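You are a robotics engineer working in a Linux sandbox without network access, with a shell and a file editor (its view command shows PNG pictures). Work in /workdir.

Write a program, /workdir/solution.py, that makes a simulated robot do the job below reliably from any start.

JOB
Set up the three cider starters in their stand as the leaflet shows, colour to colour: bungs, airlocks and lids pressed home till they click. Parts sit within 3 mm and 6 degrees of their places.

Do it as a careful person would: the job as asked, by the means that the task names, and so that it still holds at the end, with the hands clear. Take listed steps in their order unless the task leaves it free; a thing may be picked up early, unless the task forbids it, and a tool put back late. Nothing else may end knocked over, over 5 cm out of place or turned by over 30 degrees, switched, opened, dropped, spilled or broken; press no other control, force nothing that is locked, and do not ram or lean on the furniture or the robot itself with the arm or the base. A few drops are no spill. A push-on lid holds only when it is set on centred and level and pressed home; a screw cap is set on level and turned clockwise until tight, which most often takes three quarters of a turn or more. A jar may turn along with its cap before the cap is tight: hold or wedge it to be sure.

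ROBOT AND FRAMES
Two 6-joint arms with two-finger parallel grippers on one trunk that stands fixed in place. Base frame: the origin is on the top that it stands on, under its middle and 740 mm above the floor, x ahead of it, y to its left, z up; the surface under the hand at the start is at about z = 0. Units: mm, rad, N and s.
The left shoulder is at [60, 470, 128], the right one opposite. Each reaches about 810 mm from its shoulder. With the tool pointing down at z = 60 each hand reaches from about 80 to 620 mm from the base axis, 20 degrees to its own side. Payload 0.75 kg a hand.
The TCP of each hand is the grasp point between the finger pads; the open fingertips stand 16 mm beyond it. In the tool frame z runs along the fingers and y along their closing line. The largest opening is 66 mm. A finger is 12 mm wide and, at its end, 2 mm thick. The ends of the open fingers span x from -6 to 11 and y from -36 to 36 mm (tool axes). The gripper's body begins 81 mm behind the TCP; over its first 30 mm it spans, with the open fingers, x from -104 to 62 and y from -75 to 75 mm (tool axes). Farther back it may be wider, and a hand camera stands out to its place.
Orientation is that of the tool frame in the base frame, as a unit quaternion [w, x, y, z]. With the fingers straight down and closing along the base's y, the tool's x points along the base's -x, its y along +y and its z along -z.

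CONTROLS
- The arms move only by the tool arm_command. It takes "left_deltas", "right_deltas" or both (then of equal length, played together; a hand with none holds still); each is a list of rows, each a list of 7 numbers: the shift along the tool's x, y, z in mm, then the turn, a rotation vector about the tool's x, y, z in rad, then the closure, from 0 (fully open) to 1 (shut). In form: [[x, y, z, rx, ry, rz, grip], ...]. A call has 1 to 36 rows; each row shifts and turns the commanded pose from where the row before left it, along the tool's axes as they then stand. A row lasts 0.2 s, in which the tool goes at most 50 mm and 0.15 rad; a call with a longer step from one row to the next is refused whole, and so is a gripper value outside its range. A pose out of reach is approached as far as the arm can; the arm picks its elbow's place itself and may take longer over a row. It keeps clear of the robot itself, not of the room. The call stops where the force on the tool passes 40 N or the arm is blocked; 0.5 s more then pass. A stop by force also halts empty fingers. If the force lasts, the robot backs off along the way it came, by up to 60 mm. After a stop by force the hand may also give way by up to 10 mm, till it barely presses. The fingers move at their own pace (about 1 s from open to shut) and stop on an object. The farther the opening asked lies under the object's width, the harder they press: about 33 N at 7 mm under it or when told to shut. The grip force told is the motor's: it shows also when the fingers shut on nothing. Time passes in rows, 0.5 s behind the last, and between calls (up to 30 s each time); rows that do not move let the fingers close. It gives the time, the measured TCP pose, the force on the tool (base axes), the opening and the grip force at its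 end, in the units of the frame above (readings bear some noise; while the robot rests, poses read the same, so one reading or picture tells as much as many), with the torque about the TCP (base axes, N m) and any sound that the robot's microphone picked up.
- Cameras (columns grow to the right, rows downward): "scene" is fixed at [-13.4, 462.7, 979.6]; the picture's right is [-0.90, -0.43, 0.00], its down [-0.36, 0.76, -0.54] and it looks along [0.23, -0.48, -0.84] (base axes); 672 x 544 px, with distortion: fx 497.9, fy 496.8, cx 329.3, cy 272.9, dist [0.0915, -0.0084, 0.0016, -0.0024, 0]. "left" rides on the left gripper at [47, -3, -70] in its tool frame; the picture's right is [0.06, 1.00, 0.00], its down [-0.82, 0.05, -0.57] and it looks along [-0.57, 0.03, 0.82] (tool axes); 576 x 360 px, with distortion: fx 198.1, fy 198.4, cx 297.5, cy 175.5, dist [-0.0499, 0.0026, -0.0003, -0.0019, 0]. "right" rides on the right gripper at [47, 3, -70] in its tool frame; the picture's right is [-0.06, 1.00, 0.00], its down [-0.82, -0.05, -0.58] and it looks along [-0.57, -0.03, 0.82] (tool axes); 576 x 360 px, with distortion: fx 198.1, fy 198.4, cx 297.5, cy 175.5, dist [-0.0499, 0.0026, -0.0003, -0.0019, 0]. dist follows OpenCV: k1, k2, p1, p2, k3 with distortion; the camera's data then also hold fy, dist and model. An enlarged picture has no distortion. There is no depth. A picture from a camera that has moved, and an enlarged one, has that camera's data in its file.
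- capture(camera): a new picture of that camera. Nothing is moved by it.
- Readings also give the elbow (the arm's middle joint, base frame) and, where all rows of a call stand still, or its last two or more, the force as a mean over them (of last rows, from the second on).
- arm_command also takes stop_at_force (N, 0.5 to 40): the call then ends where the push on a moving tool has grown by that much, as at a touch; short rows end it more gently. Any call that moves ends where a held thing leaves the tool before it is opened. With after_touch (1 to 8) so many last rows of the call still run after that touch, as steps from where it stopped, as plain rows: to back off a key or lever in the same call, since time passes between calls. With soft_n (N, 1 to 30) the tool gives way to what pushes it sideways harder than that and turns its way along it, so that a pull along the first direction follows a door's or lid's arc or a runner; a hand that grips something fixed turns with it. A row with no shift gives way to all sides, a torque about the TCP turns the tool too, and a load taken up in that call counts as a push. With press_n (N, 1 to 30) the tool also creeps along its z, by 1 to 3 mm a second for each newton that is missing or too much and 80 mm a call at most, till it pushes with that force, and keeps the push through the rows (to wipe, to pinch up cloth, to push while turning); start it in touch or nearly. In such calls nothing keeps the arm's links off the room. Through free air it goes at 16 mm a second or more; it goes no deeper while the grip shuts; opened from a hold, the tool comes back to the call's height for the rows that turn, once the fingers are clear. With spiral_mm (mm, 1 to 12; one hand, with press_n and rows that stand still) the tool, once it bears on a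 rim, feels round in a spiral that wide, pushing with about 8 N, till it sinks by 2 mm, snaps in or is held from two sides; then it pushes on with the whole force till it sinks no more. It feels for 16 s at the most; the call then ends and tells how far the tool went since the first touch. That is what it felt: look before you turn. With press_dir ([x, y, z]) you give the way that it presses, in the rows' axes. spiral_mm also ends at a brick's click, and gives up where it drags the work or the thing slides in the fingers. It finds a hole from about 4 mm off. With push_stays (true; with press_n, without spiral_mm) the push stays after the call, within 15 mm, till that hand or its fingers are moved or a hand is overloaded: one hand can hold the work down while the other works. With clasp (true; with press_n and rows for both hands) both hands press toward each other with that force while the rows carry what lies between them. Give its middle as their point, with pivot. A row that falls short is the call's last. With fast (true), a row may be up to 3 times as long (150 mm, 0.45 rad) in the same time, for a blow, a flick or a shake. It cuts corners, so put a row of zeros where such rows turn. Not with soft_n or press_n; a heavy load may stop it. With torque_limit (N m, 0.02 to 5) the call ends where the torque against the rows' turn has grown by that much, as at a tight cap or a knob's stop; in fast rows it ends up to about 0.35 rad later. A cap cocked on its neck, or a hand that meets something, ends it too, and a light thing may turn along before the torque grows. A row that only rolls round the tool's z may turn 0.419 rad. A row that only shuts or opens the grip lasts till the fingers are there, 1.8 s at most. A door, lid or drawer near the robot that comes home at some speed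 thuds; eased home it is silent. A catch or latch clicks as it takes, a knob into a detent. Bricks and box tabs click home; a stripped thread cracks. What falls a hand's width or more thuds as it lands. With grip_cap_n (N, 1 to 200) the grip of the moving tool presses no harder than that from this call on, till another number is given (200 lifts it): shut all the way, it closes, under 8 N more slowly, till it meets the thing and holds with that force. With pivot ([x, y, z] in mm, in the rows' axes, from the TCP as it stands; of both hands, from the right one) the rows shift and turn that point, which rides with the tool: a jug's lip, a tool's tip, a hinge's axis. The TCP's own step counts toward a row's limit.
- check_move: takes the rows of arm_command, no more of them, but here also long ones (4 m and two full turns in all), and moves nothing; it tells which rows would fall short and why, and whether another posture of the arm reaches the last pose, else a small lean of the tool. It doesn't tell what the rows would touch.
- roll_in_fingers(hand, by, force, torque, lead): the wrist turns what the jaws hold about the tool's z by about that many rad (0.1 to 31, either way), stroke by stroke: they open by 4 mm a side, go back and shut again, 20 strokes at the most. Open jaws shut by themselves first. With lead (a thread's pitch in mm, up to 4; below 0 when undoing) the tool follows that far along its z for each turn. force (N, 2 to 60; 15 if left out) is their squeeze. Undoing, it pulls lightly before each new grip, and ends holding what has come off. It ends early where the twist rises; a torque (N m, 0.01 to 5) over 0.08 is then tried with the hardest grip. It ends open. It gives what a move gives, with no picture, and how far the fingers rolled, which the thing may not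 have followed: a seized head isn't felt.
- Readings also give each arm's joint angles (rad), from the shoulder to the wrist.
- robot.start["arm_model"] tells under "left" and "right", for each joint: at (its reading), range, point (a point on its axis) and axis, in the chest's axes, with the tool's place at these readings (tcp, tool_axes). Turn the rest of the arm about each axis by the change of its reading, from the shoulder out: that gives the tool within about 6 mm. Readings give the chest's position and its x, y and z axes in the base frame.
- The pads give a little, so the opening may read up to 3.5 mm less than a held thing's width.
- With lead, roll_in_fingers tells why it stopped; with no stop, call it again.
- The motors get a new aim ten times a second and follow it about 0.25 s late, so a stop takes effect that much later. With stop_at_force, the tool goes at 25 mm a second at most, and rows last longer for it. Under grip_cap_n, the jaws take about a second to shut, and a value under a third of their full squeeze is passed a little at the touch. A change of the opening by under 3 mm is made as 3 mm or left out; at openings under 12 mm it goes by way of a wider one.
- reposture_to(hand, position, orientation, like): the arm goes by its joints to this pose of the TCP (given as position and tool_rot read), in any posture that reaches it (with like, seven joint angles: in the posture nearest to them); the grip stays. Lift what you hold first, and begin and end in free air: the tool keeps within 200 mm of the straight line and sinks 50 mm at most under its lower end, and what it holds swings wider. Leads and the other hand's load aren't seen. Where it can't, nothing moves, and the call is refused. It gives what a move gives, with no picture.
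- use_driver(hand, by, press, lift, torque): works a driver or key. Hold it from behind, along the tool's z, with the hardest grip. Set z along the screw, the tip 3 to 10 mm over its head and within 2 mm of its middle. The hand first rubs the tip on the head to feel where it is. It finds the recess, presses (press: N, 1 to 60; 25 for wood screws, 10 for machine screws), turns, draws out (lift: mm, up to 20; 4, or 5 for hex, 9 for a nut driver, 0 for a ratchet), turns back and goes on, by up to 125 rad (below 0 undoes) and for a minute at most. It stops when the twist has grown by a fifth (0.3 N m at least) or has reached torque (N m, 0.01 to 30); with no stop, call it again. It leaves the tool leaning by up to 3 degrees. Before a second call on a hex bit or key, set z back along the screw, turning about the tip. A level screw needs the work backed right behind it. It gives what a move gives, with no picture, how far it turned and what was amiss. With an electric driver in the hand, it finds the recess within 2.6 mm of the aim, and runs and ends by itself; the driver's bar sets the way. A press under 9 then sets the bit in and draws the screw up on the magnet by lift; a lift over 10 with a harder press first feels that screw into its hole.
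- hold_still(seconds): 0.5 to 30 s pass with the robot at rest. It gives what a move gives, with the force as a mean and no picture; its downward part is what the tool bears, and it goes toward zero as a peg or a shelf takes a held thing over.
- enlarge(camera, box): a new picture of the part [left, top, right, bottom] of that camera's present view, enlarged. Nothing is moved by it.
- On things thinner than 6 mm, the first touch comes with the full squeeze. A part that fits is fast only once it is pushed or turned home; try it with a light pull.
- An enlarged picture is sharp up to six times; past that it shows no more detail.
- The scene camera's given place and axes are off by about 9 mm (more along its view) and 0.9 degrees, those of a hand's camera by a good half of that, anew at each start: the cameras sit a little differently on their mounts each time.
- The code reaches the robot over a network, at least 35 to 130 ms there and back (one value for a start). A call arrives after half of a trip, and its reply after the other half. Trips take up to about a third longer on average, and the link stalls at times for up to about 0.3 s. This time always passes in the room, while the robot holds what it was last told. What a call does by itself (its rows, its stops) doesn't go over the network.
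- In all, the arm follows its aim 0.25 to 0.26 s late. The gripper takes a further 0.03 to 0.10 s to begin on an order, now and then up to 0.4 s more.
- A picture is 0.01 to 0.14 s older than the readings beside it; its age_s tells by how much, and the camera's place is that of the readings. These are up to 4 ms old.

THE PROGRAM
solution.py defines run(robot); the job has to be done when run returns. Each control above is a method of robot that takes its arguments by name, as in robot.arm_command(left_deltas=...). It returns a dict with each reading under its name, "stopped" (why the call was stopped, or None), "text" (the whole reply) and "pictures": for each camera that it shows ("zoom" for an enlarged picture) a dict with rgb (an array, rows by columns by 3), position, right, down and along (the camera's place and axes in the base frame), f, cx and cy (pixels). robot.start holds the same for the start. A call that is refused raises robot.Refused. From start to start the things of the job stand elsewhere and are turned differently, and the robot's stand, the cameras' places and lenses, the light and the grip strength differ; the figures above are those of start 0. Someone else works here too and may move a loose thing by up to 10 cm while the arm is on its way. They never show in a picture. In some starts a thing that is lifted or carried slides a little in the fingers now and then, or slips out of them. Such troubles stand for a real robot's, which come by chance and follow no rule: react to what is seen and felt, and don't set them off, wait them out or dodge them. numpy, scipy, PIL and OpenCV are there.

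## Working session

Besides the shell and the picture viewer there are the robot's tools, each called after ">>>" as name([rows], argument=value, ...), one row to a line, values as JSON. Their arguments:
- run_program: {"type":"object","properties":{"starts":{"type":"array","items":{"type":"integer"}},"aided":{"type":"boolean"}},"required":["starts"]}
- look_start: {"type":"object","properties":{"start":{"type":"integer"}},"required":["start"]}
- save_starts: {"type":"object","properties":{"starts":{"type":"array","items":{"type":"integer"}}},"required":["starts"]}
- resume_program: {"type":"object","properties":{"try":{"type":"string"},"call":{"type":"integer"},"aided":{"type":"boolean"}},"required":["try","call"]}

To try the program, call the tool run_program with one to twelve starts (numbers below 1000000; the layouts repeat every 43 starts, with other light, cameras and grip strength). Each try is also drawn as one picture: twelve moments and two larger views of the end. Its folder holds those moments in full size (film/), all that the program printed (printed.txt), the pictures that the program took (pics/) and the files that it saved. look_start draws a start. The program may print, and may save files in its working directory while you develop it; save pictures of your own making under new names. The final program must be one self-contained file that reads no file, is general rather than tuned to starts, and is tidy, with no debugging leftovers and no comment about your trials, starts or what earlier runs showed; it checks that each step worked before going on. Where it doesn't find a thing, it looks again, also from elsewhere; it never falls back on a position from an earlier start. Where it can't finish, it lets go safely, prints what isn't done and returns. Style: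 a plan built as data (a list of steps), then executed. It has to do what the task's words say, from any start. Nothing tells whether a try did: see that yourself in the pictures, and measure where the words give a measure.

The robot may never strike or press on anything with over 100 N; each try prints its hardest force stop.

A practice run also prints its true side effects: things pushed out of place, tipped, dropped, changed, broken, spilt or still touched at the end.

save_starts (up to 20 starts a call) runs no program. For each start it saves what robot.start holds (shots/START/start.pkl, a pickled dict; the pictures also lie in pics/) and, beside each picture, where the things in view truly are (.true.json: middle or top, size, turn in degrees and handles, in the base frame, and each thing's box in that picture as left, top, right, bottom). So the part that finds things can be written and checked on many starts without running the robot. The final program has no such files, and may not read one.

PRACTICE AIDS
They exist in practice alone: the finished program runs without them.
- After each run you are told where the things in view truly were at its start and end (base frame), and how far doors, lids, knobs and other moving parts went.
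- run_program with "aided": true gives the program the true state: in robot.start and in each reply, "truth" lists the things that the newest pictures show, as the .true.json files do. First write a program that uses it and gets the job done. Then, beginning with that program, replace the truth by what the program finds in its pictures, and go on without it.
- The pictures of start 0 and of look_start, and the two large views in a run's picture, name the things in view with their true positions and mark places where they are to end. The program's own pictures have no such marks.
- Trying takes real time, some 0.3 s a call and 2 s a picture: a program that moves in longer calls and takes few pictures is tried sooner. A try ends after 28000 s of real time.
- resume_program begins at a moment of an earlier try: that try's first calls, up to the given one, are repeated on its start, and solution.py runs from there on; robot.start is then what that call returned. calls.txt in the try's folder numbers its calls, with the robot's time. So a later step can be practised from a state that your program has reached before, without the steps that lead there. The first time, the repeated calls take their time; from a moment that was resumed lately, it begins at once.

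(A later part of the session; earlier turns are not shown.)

View /tmp/m0.png

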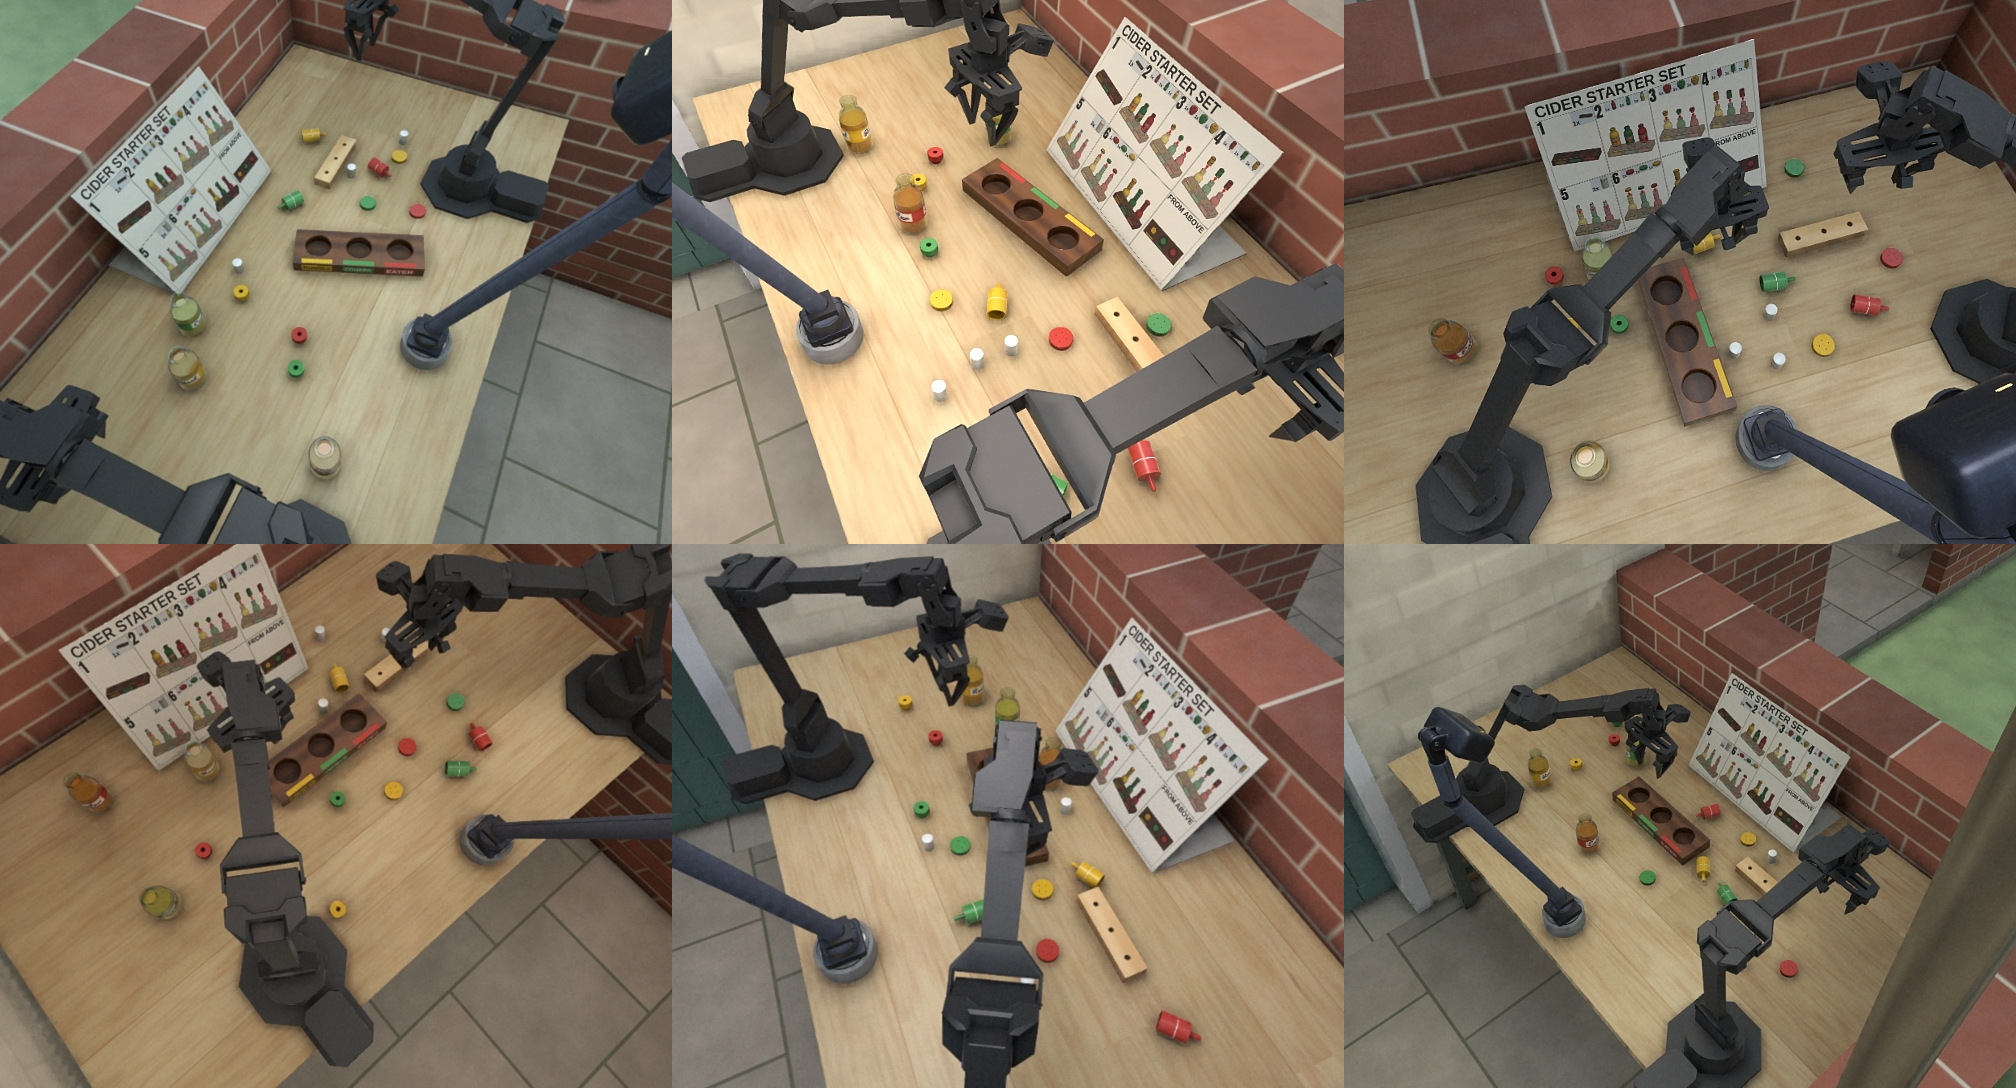

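View /tmp/m6.png

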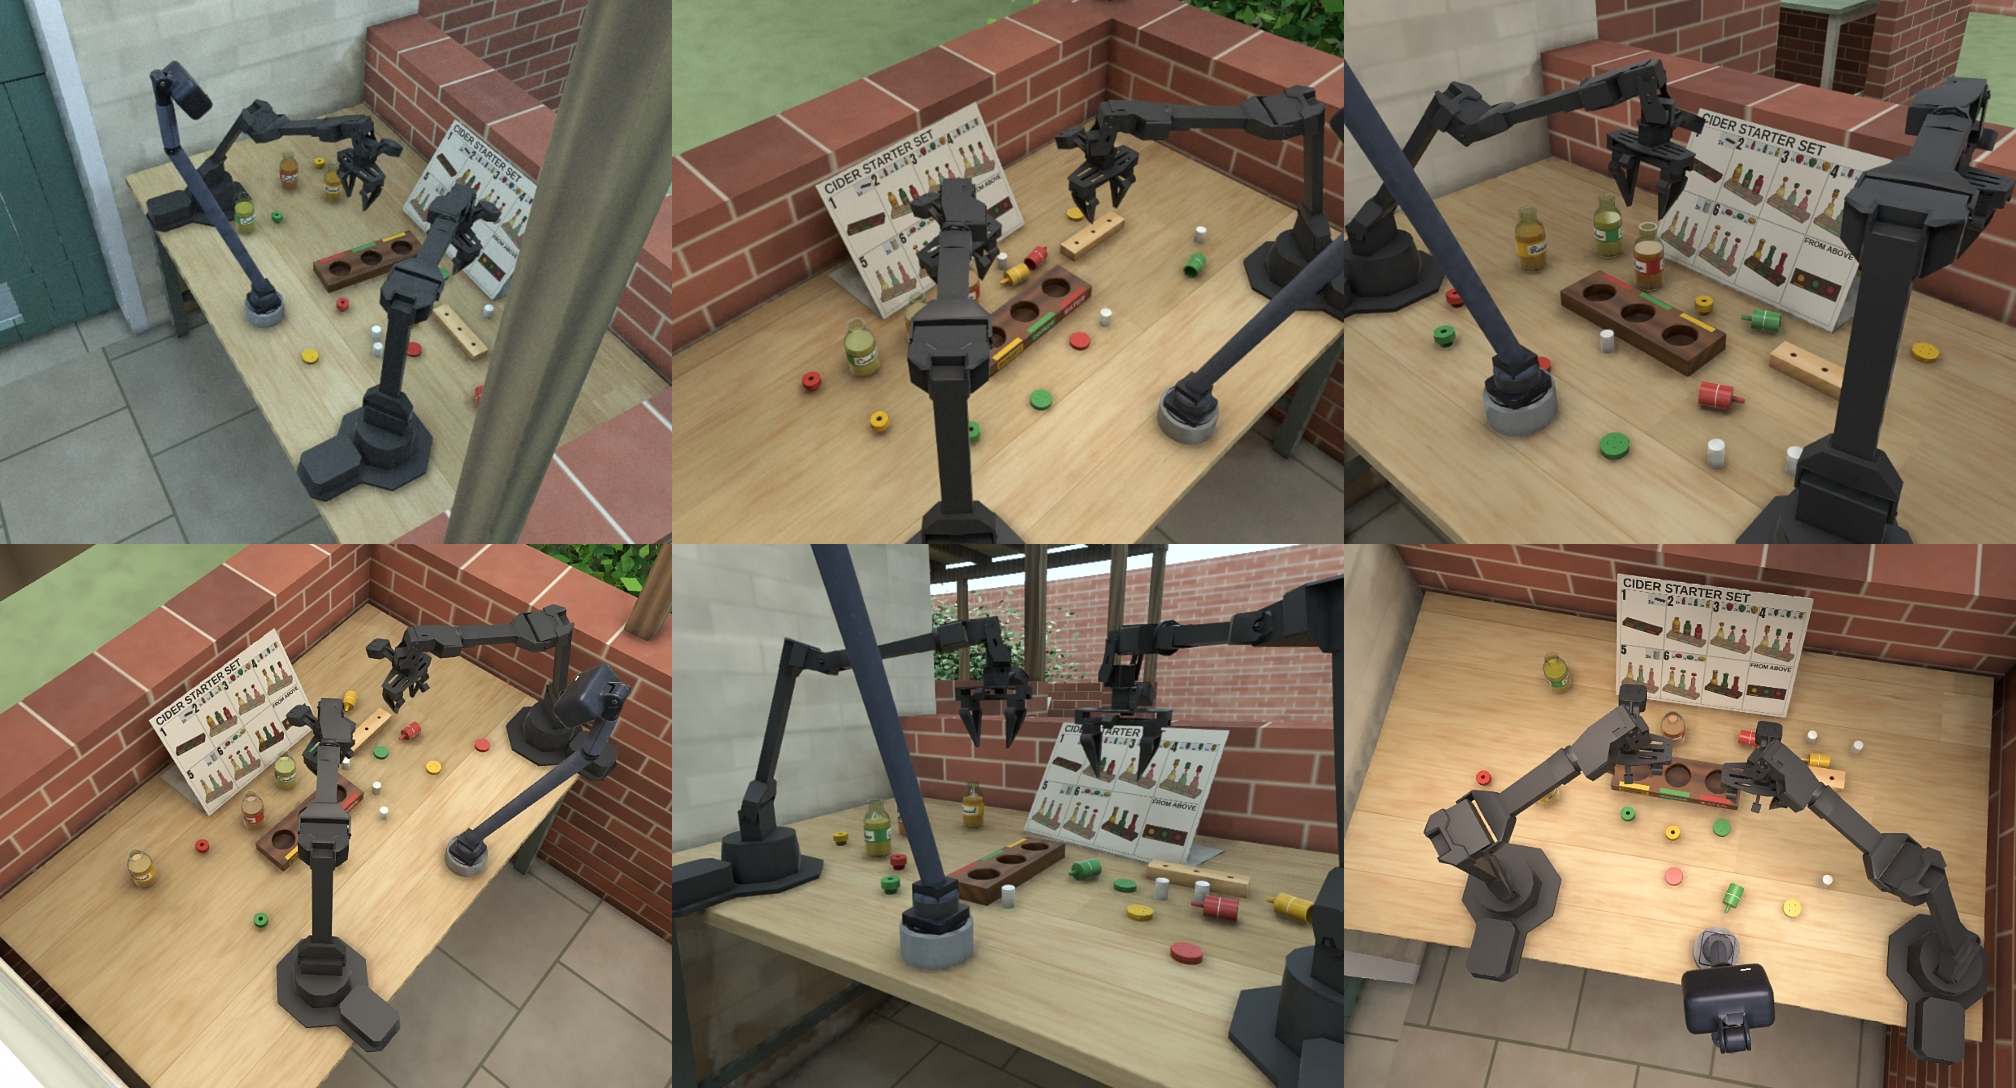

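>>> look_start(start=1)

```text
t: 0.0
left_position: [341.8, 94.7, 258.2]
left_tool_rot: [-0.002, 0.0, 1.0, 0.005]
left_force: [-1.0, 1.3, -1.8]
left_moment: [0.02, 0.0, 0.01]
left_gripper_width: 66.0
left_finger_force: 0.2
left_joint angles: [0.927, 0.452, 0.0, 0.829, 0.0, 1.874, 0.927]
left_elbow: [171.0, 322.0, 371.9]
right_position: [396.2, -470.0, 256.9]
right_tool_rot: [-0.004, -0.003, 1.0, -0.002]
right_force: [-0.5, -0.4, -0.5]
right_moment: [0.01, -0.01, 0.0]
right_gripper_width: 66.0
right_finger_force: 0.1
right_joint angles: [0.002, -0.068, 0.0, 1.553, -0.003, 1.665, -0.005]
right_elbow: [98.9, -469.9, 431.0]
chest position: [0.1, 0.1, 127.8]
chest axes: [[1.0, 0.0, 0.0], [0.0, 1.0, 0.0], [0.0, 0.0, 1.0]]
pictures: runs/003_start1/pics/000_scene.png, runs/003_start1/pics/000_right.png, runs/003_start1/pics/000_left.png
```

View /workdir/runs/003_start1/pics/000_scene.png

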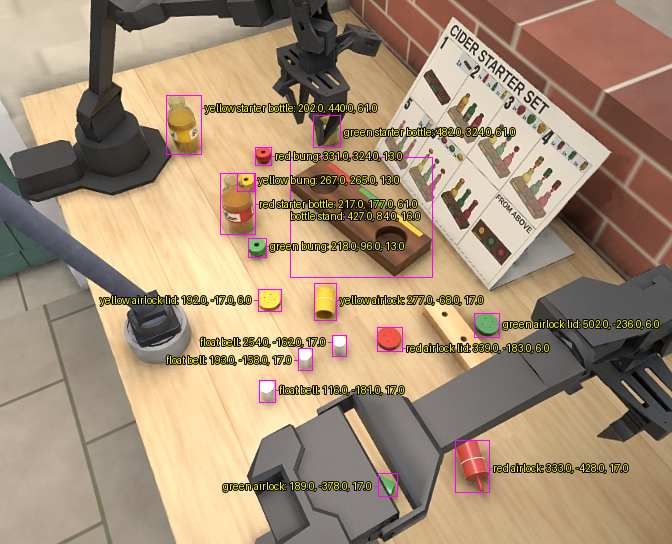

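View /workdir/runs/002_start0/film.png

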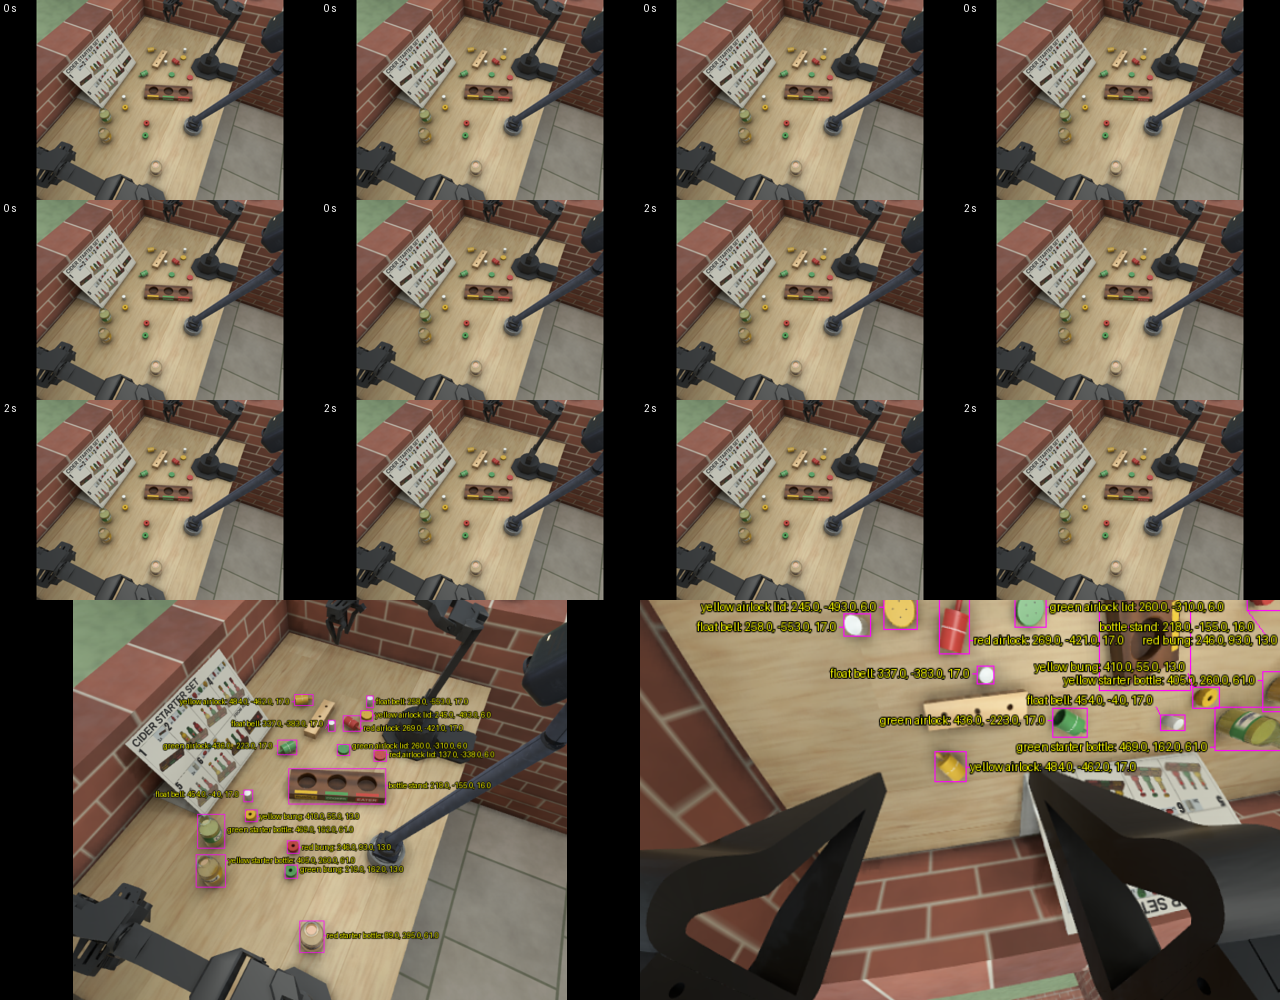

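```bash
cd /workdir; python3 - <<'EOF'
import json, numpy as np, glob
import matplotlib
EOF
python3 -c "import torch" ; python3 -c "import sklearn"; python3 -c "import mujoco"; python3 -c "import numba"; which gcc g++; pip list 2>/dev/null
python3 - <<'EOF'
import json, numpy as np, glob, collections
D=collections.defaultdict(list)
for i in range(20):
    seen={}
    for c in ['scene','left','right']:
        for t in json.load(open(f'/workdir/shots/{i}/pics/000_{c}.true.json'))['things']:
            seen[(t['name'],tuple(t['centre']))]=t
    for t in seen.values(): D[t['name']].append((i,t))
    print(i,len(seen),[ (t['centre'],t['yaw']) for t in seen.values() if t['name']=='bottle stand'])
for k,v in D.items():
    c=np.array([t['centre'] for i,t in v])
    print(k,len(v),c.min(0),c.max(0),set(tuple(t['size']) for i,t in v),set(t['tilt'] for i,t in v))
EOF
```

```text
0 16 [([218.0, -155.0, 16.0], -159.0)]
1 16 [([427.0, 84.0, 16.0], 104.0)]
2 16 [([211.0, 81.0, 16.0], 1.0)]
3 16 [([383.0, 128.0, 16.0], -90.0)]
4 16 [([381.0, 190.0, 16.0], 82.0)]
5 16 [([375.0, 86.0, 16.0], -90.0)]
6 16 [([329.0, 21.0, 16.0], 177.0)]
7 16 [([364.0, 39.0, 16.0], -88.0)]
8 16 [([264.0, 14.0, 16.0], 89.0)]
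9 16 [([361.0, 171.0, 16.0], -92.0)]
10 16 [([308.0, 69.0, 16.0], 179.0)]
11 16 [([380.0, 150.0, 16.0], -90.0)]
12 16 [([402.0, 50.0, 16.0], -96.0)]
13 16 [([247.0, 120.0, 16.0], -11.0)]
14 16 [([380.0, -50.0, 16.0], -90.0)]
15 16 [([401.0, 101.0, 16.0], -116.0)]
16 16 [([380.0, 150.0, 16.0], -90.0)]
17 16 [([403.0, 1.0, 16.0], -96.0)]
18 16 [([218.0, 128.0, 16.0], -7.0)]
19 16 [([423.0, 127.0, 16.0], -78.0)]
bottle stand 20 [ 211. -155.   16.] [427. 190.  16.] {(300.0, 96.0, 32.0)} {0}
yellow starter bottle 20 [ 45. 218.  61.] [635. 554.  61.] {(56.0, 56.0, 122.0)} {0}
float bell 60 [  93. -553.   17.] [615. 161.  17.] {(22.0, 22.0, 34.0)} {0}
green starter bottle 20 [ 79. 117.  61.] [582. 599.  61.] {(56.0, 56.0, 122.0)} {0}
red starter bottle 20 [ 89. -79.  61.] [628. 568.  61.] {(56.0, 56.0, 122.0)} {0}
yellow bung 20 [ 89. -74.  13.] [528. 570.  13.] {(33.0, 31.0, 26.0)} {0}
yellow airlock 20 [ 136. -462.   17.] [543. -19.  17.] {(34.0, 34.0, 66.0)} {90}
yellow airlock lid 20 [  33. -493.    6.] [524.  69.   6.] {(41.0, 41.0, 11.0)} {0}
green bung 20 [22. 68. 13.] [557. 470.  13.] {(33.0, 31.0, 26.0)} {0}
green airlock 20 [ 118. -378.   17.] [598.  -9.  17.] {(34.0, 34.0, 66.0)} {90}
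green airlock lid 20 [  34. -345.    6.] [525. 157.   6.] {(41.0, 41.0, 11.0)} {0}
red bung 20 [101. -82.  13.] [526. 595.  13.] {(33.0, 31.0, 26.0)} {0}
red airlock 20 [ 171. -495.   17.] [593.  19.  17.] {(34.0, 34.0, 66.0)} {90}
red airlock lid 20 [  75. -449.    6.] [511. 119.   6.] {(41.0, 41.0, 11.0)} {0}Traceback (most recent call last):
  File "<stdin>", line 2, in <module>
ModuleNotFoundError: No module named 'matplotlib'
Traceback (most recent call last):
  File "<string>", line 1, in <module>
    import torch
ModuleNotFoundError: No module named 'torch'
Traceback (most recent call last):
  File "<string>", line 1, in <module>
    import sklearn
ModuleNotFoundError: No module named 'sklearn'
Traceback (most recent call last):
  File "<string>", line 1, in <module>
    import numba
ModuleNotFoundError: No module named 'numba'
which: no gcc in (/usr/local/sbin:/usr/local/bin:/usr/sbin:/usr/bin:/sbin:/bin)
which: no g++ in (/usr/local/sbin:/usr/local/bin:/usr/sbin:/usr/bin:/sbin:/bin)
```

```bash
cd /workdir; mkdir -p dev
cat > solution.py <<'EOF'
import numpy as np, pickle, time
from PIL import Image
from scipy.spatial.transform import Rotation as Ro
def pose(r,h):
    q=r[h+'_tool_rot']; return np.array(r[h+'_position']), Ro.from_quat([q[1],q[2],q[3],q[0]]).as_matrix()
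def run(robot):
    s = robot.start
    t0=time.time()
    def cmd(rows,**k):
        t=time.time()
        r=robot.arm_command(right_deltas=rows,**k)
        print('----',rows[:1],len(rows),k,'real',round(time.time()-t,2), list(r.get('pictures',{}).keys()), 'truth' in r)
        print('\n'.join(l for l in r['text'].split('\n') if not l.startswith('left') and not l.startswith('chest')))
        return r
    r=cmd([[0,0,0,0,0,0,0]]); print(r.keys())
    cmd([[0,0,0,0,0,0,0]]*3)
    cmd([[0,0,20,0,0,0,0]]*4)
    cmd([[0,0,0,0,0,0,0]]*3)
    cmd([[0,0,-20,0,0,0,0]]*4)
    cmd([[0,20,0,0,0,0,0]]*4)
    cmd([[0,-20,0,0,0,0,0]]*4)
    cmd([[0,1,0,0,0,0,0]])
    cmd([[0,1,0,0,0,0,0]])
    cmd([[0,1,0,0,0,0,0]])
    cmd([[0,1,0,0,0,0,0]])
    cmd([[0,1,0,0,0,0,0]])
    cmd([[0,1,0,0,0,0,0]])
    cmd([[0,0,0,0,0,0,1]])
    t=time.time(); r=robot.capture(camera='right'); print(r.keys(), r['text'], time.time()-t)
    cmd([[0,0,0,0,0,0,.5]])
    r=robot.capture(camera='right')
    print(robot.check_move(right_deltas=[[0,400,0,0,0,0,0],[0,400,0,0,0,0,0]])['text'])
    print(robot.hold_still(seconds=1)['text'])
EOF
```

```text
(no output)
```

>>> run_program(starts=[0], aided=true)

```text
start 0: the program ran to its end; ended at 17 s after 19 calls; force stops 0; side effects: none; picture: runs/004_start0/film.png
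truly, at the start (base frame, mm): bottle stand middle [218.0, -155.0, 16.0], turned -159.0 degrees; yellow starter bottle middle [405.0, 260.0, 61.0], turned -155.0 degrees; float bell middle [454.0, -4.0, 17.0], turned -93.0 degrees; green starter bottle middle [469.0, 162.0, 61.0], turned -68.0 degrees; float bell middle [337.0, -383.0, 17.0], turned 102.0 degrees; red starter bottle middle [89.0, 295.0, 61.0], turned -153.0 degrees; float bell middle [258.0, -553.0, 17.0], turned -107.0 degrees; yellow bung middle [410.0, 55.0, 13.0], turned -137.0 degrees; yellow airlock middle [484.0, -462.0, 17.0], turned 35.0 degrees; yellow airlock lid middle [245.0, -493.0, 6.0], turned -7.0 degrees; green bung middle [219.0, 162.0, 13.0], turned 51.0 degrees; green airlock middle [436.0, -223.0, 17.0], turned -120.0 degrees; green airlock lid middle [260.0, -310.0, 6.0], turned 55.0 degrees; red bung middle [246.0, 93.0, 13.0], turned -117.0 degrees; red airlock middle [269.0, -421.0, 17.0], turned -20.0 degrees; red airlock lid middle [137.0, -338.0, 6.0], turned -44.0 degrees
truly, at the end (base frame, mm): bottle stand middle [218.0, -155.0, 16.0], turned -159.0 degrees; yellow starter bottle middle [405.0, 260.0, 61.0], turned -155.0 degrees; float bell middle [454.0, -4.0, 17.0], turned -93.0 degrees; green starter bottle middle [469.0, 162.0, 61.0], turned -68.0 degrees; float bell middle [337.0, -383.0, 17.0], turned 102.0 degrees; red starter bottle middle [89.0, 295.0, 61.0], turned -153.0 degrees; float bell middle [258.0, -553.0, 17.0], turned -107.0 degrees; yellow bung middle [410.0, 55.0, 13.0], turned -137.0 degrees; yellow airlock middle [484.0, -462.0, 17.0], turned 35.0 degrees; yellow airlock lid middle [245.0, -493.0, 6.0], turned -7.0 degrees; green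 bung middle [219.0, 162.0, 13.0], turned 51.0 degrees; green airlock middle [436.0, -223.0, 17.0], turned -120.0 degrees; green airlock lid middle [260.0, -310.0, 6.0], turned 55.0 degrees; red bung middle [246.0, 93.0, 13.0], turned -117.0 degrees; red airlock middle [269.0, -421.0, 17.0], turned -20.0 degrees; red airlock lid middle [137.0, -338.0, 6.0], turned -44.0 degrees
05, 1.888, 0.07]
right_elbow: [64.8, -470.0, 434.2]
right joints allow a turn about the tool's z of: [2.967, -3.142]
---- [[0, 1, 0, 0, 0, 0, 0]] 1 {} real 0.52 [] True
t: 13.0
right_position: [347.3, -449.0, 321.2]
right_tool_rot: [-0.01, -0.001, 1.0, -0.004]
right_force: [-0.1, -0.6, -3.5]
right_moment: [0.06, -0.04, 0.03]
right_gripper_width: 66.0
right_finger_force: 0.1
right_joint angles: [0.077, -0.178, 0.0, 1.454, -0.005, 1.888, 0.072]
right_elbow: [64.8, -470.0, 434.2]
right joints allow a turn about the tool's z of: [2.967, -3.142]
---- [[0, 0, 0, 0, 0, 0, 1]] 1 {} real 1.14 [] True
t: 14.5
right_position: [347.3, -448.9, 321.5]
right_tool_rot: [-0.01, -0.001, 1.0, -0.004]
right_force: [0.4, 0.1, -3.3]
right_mean force: [0.52, -0.01, -2.77]
right_moment: [-0.01, -0.08, -0.02]
right_gripper_width: 0.0
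right_finger_force: 26.2
right_joint angles: [0.077, -0.178, 0.0, 1.454, -0.005, 1.888, 0.073]
right_elbow: [64.8, -470.0, 434.2]
right joints allow a turn about the tool's z of: [2.967, -3.142]
dict_keys(['stopped', 'text', 'taken', 'truth', 'pictures']) taken 0.5137412548065186
---- [[0, 0, 0, 0, 0, 0, 0.5]] 1 {} real 0.76 [] True
t: 15.7
right_position: [347.2, -448.9, 321.6]
right_tool_rot: [-0.01, -0.001, 1.0, -0.004]
right_force: [4.2, -0.1, 1.6]
right_mean force: [2.89, 0.09, 0.79]
right_moment: [-0.04, 0.13, 0.0]
right_gripper_width: 32.9
right_finger_force: 0.1
right_joint angles: [0.077, -0.18, 0.0, 1.454, -0.005, 1.888, 0.073]
right_elbow: [64.8, -470.0, 434.2]
right joints allow a turn about the tool's z of: [2.967, -3.142]
right hand would fall short: row 1, 2 (row 1: joint 5 at its end (1 is at the shoulder); short by 62.0 mm and 0.0 rad; no clear posture reaches the last pose from here)
t: 17.3
left_position: [395.8, 470.4, 204.2]
left_tool_rot: [-0.004, 0.0, 1.0, 0.0]
left_force: [0.9, 0.0, 0.2]
left_mean force: [0.7, 0.56, -0.04]
left_moment: [-0.01, 0.0, -0.02]
left_gripper_width: 66.0
left_finger_force: 0.0
left_joint angles: [-0.002, -0.07, 0.0, 1.731, 0.0, 1.487, -0.003]
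left_elbow: [99.0, 469.9, 431.0]
right_position: [347.2, -448.9, 321.7]
right_tool_rot: [-0.01, -0.001, 1.0, -0.004]
right_force: [3.9, 0.1, 1.3]
right_mean force: [3.34, 0.22, 1.58]
right_moment: [-0.01, 0.13, 0.0]
right_gripper_width: 32.9
right_finger_force: 0.0
right_joint angles: [0.077, -0.18, 0.0, 1.454, -0.005, 1.887, 0.073]
right_elbow: [64.8, -470.0, 434.2]
chest position: [0.1, 0.2, 128.1]
chest axes: [[1.0, 0.0, 0.0], [0.0, 1.0, 0.0], [0.0, 0.0, 1.0]]
```

```bash
cd /workdir; grep -E "^----|position|force:|rot|dict_keys|^t:" runs/004_start0/printed.txt | head -90 | paste -sd' ' | sed 's/----/\n/g' | sed 's/right_//g'; cat runs/004_start0/calls.txt | head -5; head -20 runs/004_start0/printed.txt | tail -12
```

```text
 [[0, 0, 0, 0, 0, 0, 0]] 1 {} real 0.61 [] True t: 0.8 position: [345.3, -453.9, 325.1] tool_rot: [-0.004, -0.001, 1.0, -0.002] force: [4.7, -0.3, 4.9] mean force: [3.54, -0.51, 3.67] finger_force: 0.2 dict_keys(['stopped', 'text', 't', 'left_position', 'left_tool_rot', 'left_force', 'left_mean force', 'left_moment', 'left_gripper_width', 'left_finger_force', 'left_joint angles', 'left_elbow', 'position', 'tool_rot', 'force', 'mean force', 'moment', 'gripper_width', 'finger_force', 'joint angles', 'elbow', "right joints allow a turn about the tool's z of", 'chest position', 'chest axes', 'truth', 'pictures']) 
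 [[0, 0, 0, 0, 0, 0, 0]] 3 {} real 0.83 [] True t: 1.9 position: [345.2, -453.9, 325.0] tool_rot: [-0.004, -0.001, 1.0, -0.002] force: [5.0, 0.0, 4.6] mean force: [4.0, -0.67, 4.62] finger_force: 0.0 
 [[0, 0, 20, 0, 0, 0, 0]] 4 {} real 1.01 [] True t: 3.3 position: [346.1, -454.2, 241.6] tool_rot: [-0.011, -0.001, 1.0, -0.002] force: [8.9, -0.4, 4.9] finger_force: 0.0 
 [[0, 0, 0, 0, 0, 0, 0]] 3 {} real 0.81 [] True t: 4.4 position: [346.2, -454.2, 240.9] tool_rot: [-0.011, -0.001, 1.0, -0.002] force: [9.7, 0.4, 4.6] mean force: [9.21, -0.06, 4.4] finger_force: 0.1 
 [[0, 0, -20, 0, 0, 0, 0]] 4 {} real 1.06 [] True t: 5.8 position: [342.2, -452.7, 325.5] tool_rot: [-0.001, -0.001, 1.0, -0.003] force: [-7.1, 0.3, -7.3] finger_force: 0.1 
 [[0, 20, 0, 0, 0, 0, 0]] 4 {} real 1.29 [] True t: 7.1 position: [341.7, -375.0, 325.2] tool_rot: [-0.003, -0.001, 1.0, -0.004] force: [-7.4, -3.7, -8.8] finger_force: 0.1 
 [[0, -20, 0, 0, 0, 0, 0]] 4 {} real 0.98 [] True t: 8.5 position: [347.6, -451.3, 320.6] tool_rot: [-0.011, -0.001, 1.0, -0.004] force: [8.9, 1.6, 6.8] finger_force: 0.0 
 [[0, 1, 0, 0, 0, 0, 0]] 1 {} real 0.52 [] True t: 9.2 position: [347.4, -451.8, 320.6] tool_rot: [-0.011, -0.001, 1.0, -0.004] force: [7.5, 0.7, 3.7] finger_force: 0.1 
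 [[0, 1, 0, 0, 0, 0, 0]] 1 {} real 0.53 [] True t: 10.0 position: [347.4, -451.8, 320.7] tool_rot: [-0.011, -0.001, 1.0, -0.004] force: [3.7, -0.3, 2.3] finger_force: 0.2 
 [[0, 1, 0, 0, 0, 0, 0]] 1 {} real 0.53 [] True t: 10.7 position: [347.4, -451.4, 320.8] tool_rot: [-0.011, -0.001, 1.0, -0.004] force: [3.0, -0.5, -0.3] finger_force: 0.1 
 [[0, 1, 0, 0, 0, 0, 0]] 1 {} real 0.58 [] True t: 11.5 position: [347.4, -449.5, 320.9] tool_rot: [-0.011, -0.001, 1.0, -0.004] force: [1.2, -0.7, -1.6] finger_force: 0.1 
 [[0, 1, 0, 0, 0, 0, 0]] 1 {} real 0.8 [] True t: 12.2 position: [347.4, -449.4, 321.1] tool_rot: [-0.01, -0.001, 1.0, -0.004] force: [1.6, -1.3, -1.7] finger_force: 0.1 
 [[0, 1, 0, 0, 0, 0, 0]] 1 {} real 0.52 [] True t: 13.0 position: [347.3, -449.0, 321.2] tool_rot: [-0.01, -0.001, 1.0, -0.004] force: [-0.1, -0.6, -3.5] finger_force: 0.1 
 [[0, 0, 0, 0, 0, 0, 1]] 1 {} real 1.14 [] True t: 14.5 position: [347.3, -448.9, 321.5] tool_rot: [-0.01, -0.001, 1.0, -0.004] force: [0.4, 0.1, -3.3] mean force: [0.52, -0.01, -2.77] finger_force: 26.2 dict_keys(['stopped', 'text', 'taken', 'truth', 'pictures']) taken 0.5137412548065186
1 0.8 s arm_command
2 1.9 s arm_command
3 3.3 s arm_command
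4 4.4 s arm_command
5 5.8 s arm_command
right_finger_force: 0.2
right_joint angles: [0.058, -0.192, 0.0, 1.454, -0.003, 1.887, 0.054]
right_elbow: [61.0, -469.8, 434.1]
right joints allow a turn about the tool's z of: [2.967, -2.967]
dict_keys(['stopped', 'text', 't', 'left_position', 'left_tool_rot', 'left_force', 'left_mean force', 'left_moment', 'left_gripper_width', 'left_finger_force', 'left_joint angles', 'left_elbow', 'right_position', 'right_tool_rot', 'right_force', 'right_mean force', 'right_moment', 'right_gripper_width', 'right_finger_force', 'right_joint angles', 'right_elbow', "right joints allow a turn about the tool's z of", 'chest position', 'chest axes', 'truth', 'pictures'])
---- [[0, 0, 0, 0, 0, 0, 0]] 3 {} real 0.83 [] True
t: 1.9
right_position: [345.2, -453.9, 325.0]
right_tool_rot: [-0.004, -0.001, 1.0, -0.002]
right_force: [5.0, 0.0, 4.6]
right_mean force: [4.0, -0.67, 4.62]
right_moment: [0.06, 0.25, 0.04]
```

```bash
cd /workdir
cat > dev/base.py <<'EOF'
import numpy as np, pickle, time, cv2
from scipy.spatial.transform import Rotation as Ro
np.set_printoptions(precision=2, suppress=True, linewidth=160)
def rot(v): return Ro.from_rotvec(v).as_matrix()
def rvec(R): return Ro.from_matrix(R).as_rotvec()
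def pose(r,h):
    q=r[h+'_tool_rot']; return np.array(r[h+'_position'],float), Ro.from_quat([q[1],q[2],q[3],q[0]]).as_matrix()
DOWN=np.diag([-1.,1,-1])
def tool(yaw=0,pitch=0,roll=0):
    """pitch>0 leans the fingers outward (along yaw direction)"""
    return rot([0,0,yaw])@rot([0,-pitch,0])@DOWN@rot([0,0,roll])
class Dev:
    def __init__(s,robot):
        s.robot=robot; s.r=robot.start; s.grip={h:(0 if s.r[h+'_finger_force']<3 else 1) for h in('left','right')}; s.log=[]
        s.truth=s.r.get('truth')
    def cmd(s,h,rows,**k):
        for i in range(0,len(rows),36):
            s.r=s.robot.arm_command(**{h+'_deltas':[[float(x) for x in r] for r in rows[i:i+36]]},**k)
            if s.r['stopped']: print('STOP',s.r['stopped']); break
        return s.r
    def rows(s,h,p,R,step=40,ang=0.12):
        p0,R0=pose(s.r,h); w=rvec(R0.T@R)
        n=max(1,int(np.ceil(max(np.linalg.norm(p-p0)/step,np.linalg.norm(w)/ang))))
        out=[]
        for i in range(n):
            Ri=R0@rot(w*i/n); out.append([*(Ri.T@(p-p0)/n),*(w/n),s.grip[h]])
        return out
    def go(s,h,p,R,fix=0,step=40,**k):
        p=np.array(p,float)
        s.cmd(h,s.rows(h,p,R,step),**k)
        for i in range(fix):
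            if np.linalg.norm(pose(s.r,h)[0]-p)<0.7: break
            s.cmd(h,s.rows(h,p,R))
        return s.r
    def setgrip(s,h,g,**k):
        s.grip[h]=g; return s.cmd(h,[[0,0,0,0,0,0,g]],**k)
    def snap(s,cam,box=None,tag=''):
        r=s.robot.capture(camera=cam) if box is None else s.robot.enlarge(camera=cam,box=[int(b) for b in box])
        pic=r['pictures'][cam if box is None else 'zoom']
        s.truth=r.get('truth')
        s.log.append(dict(cam=cam,box=box,tag=tag,pic=pic,truth=r.get('truth'),r={k:v for k,v in s.r.items() if k not in('pictures','truth')}))
        return pic
    def save(s,name='log.pkl'):
        pickle.dump(dict(start=s.robot.start,log=s.log),open(name,'wb'))
    def find(s,name,tr=None):
        return [t for t in (tr or s.truth) if t['name']==name]
EOF
cat > dev/e1.py <<'EOF'
def run(robot):
    d=Dev(robot); T=robot.start['truth']
    C=lambda n,i=0: np.array(d.find(n,T)[i]['centre'])
    h='right'
    def view(h,c,yaw,pitch,dist,tag,zoom=3):
        R=tool(yaw,pitch)
        cam=np.array([47,0,-70]); al=np.array([-0.2,0,1]); al=al/np.linalg.norm(al)
        p=c-R@(cam+al*dist)
        d.go(h,p,R,fix=1)
        pic=d.snap(h,tag=tag)
        v=c-pic['position']; z=v@pic['along']; u=pic['cx']+pic['f']*(v@pic['right'])/z; w=pic['cy']+pic['f']*(v@pic['down'])/z
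        a,b=288/zoom,180/zoom
        w=max(w,b)
        d.snap(h,[u-a,w-b,u+a,w+b],tag)
    view(h,C('red airlock'),0,0,170,'airlock')
    view(h,C('yellow airlock lid'),0,0,150,'lid')
    view(h,C('float bell',1),0,0,170,'bell')
    view(h,C('green airlock')+[0,0,0],0.8,0.0,170,'airlock')
    view(h,C('yellow airlock')+[0,0,0],0.3,0.5,170,'airlock')
    d.go(h,[300,-300,200],tool(0.6,0))
    view(h,C('bottle stand'),1.2,0,250,'stand',2)
    d.go(h,[300,-450,250],tool(0,0))
    h='left'
    view(h,C('yellow starter bottle')+[0,0,30],-0.6,0.2,230,'bottle')
    view(h,C('yellow starter bottle')+[0,0,50],-0.6,0.0,150,'bottle')
    d.go(h,[260,300,220],tool(-0.9,0))
    view(h,C('green bung'),-1,0.3,150,'bung')
    view(h,C('red bung'),-1,0.7,150,'bung')
    d.save()
EOF
cat dev/base.py dev/e1.py > solution.py
```

```text
(no output)
```

>>> run_program(starts=[0], aided=true)

```text
start 0: the program ran to its end; ended at 30 s after 42 calls; force stops 0; side effects: none; picture: runs/005_start0/film.png
truly, at the start (base frame, mm): bottle stand middle [218.0, -155.0, 16.0], turned -159.0 degrees; yellow starter bottle middle [405.0, 260.0, 61.0], turned -155.0 degrees; float bell middle [454.0, -4.0, 17.0], turned -93.0 degrees; green starter bottle middle [469.0, 162.0, 61.0], turned -68.0 degrees; float bell middle [337.0, -383.0, 17.0], turned 102.0 degrees; red starter bottle middle [89.0, 295.0, 61.0], turned -153.0 degrees; float bell middle [258.0, -553.0, 17.0], turned -107.0 degrees; yellow bung middle [410.0, 55.0, 13.0], turned -137.0 degrees; yellow airlock middle [484.0, -462.0, 17.0], turned 35.0 degrees; yellow airlock lid middle [245.0, -493.0, 6.0], turned -7.0 degrees; green bung middle [219.0, 162.0, 13.0], turned 51.0 degrees;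 green airlock middle [436.0, -223.0, 17.0], turned -120.0 degrees; green airlock lid middle [260.0, -310.0, 6.0], turned 55.0 degrees; red bung middle [246.0, 93.0, 13.0], turned -117.0 degrees; red airlock middle [269.0, -421.0, 17.0], turned -20.0 degrees; red airlock lid middle [137.0, -338.0, 6.0], turned -44.0 degrees
truly, at the end (base frame, mm): bottle stand middle [218.0, -155.0, 16.0], turned -159.0 degrees; yellow starter bottle middle [405.0, 260.0, 61.0], turned -155.0 degrees; float bell middle [454.0, -4.0, 17.0], turned -93.0 degrees; green starter bottle middle [469.0, 162.0, 61.0], turned -68.0 degrees; float bell middle [337.0, -383.0, 17.0], turned 102.0 degrees; red starter bottle middle [89.0, 295.0, 61.0], turned -153.0 degrees; float bell middle [258.0, -553.0, 17.0], turned -107.0 degrees; yellow bung middle [410.0, 55.0, 13.0], turned -137.0 degrees; yellow airlock middle [484.0, -462.0, 17.0], turned 35.0 degrees; yellow airlock lid middle [245.0, -493.0, 6.0], turned -7.0 degrees; green bung middle [219.0, 162.0, 13.0], turned 51.0 degrees; green airlock middle [436.0, -223.0, 17.0], turned -120.0 degrees; green airlock lid middle [260.0, -310.0, 6.0], turned 55.0 degrees; red bung middle [246.0, 93.0, 13.0], turned -117.0 degrees; red airlock middle [269.0, -421.0, 17.0], turned -20.0 degrees; red airlock lid middle [137.0, -338.0, 6.0], turned -44.0 degrees
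```

```bash
cd /workdir; cat > dev/mos.py <<'EOF'
import sys, pickle, numpy as np, cv2
def mosaic(ims,cols=3,scale=1.0,labels=None):
    H=max(i.shape[0] for i in ims); W=max(i.shape[1] for i in ims)
    rows=(len(ims)+cols-1)//cols
    M=np.zeros((rows*H,cols*W,3),np.uint8)
    for k,i in enumerate(ims):
        y,x=(k//cols)*H,(k%cols)*W
        M[y:y+i.shape[0],x:x+i.shape[1]]=i
        cv2.putText(M,str(k if labels is None else labels[k]),(x+4,y+18),0,0.55,(0,255,255),2)
    if scale!=1: M=cv2.resize(M,None,fx=scale,fy=scale,interpolation=cv2.INTER_AREA)
    return M
def write(name,rgb): cv2.imwrite(name,rgb[...,::-1])
if __name__=='__main__':
    L=pickle.load(open(sys.argv[1],'rb'))['log']
    idx=eval(sys.argv[2]); cols=int(sys.argv[3]) if len(sys.argv)>3 else 3; sc=float(sys.argv[4]) if len(sys.argv)>4 else 1
    idx=[i for i in idx if i<len(L)]
    write('/tmp/m.png',mosaic([L[i]['pic']['rgb'] for i in idx],cols,sc,[f"{i} {L[i]['tag']}" for i in idx]))
EOF
python3 dev/mos.py runs/005_start0/log.pkl "[0,1,3,5,7,9,10,11,13,15,17,19]" 3
```

```text
(no output)
```

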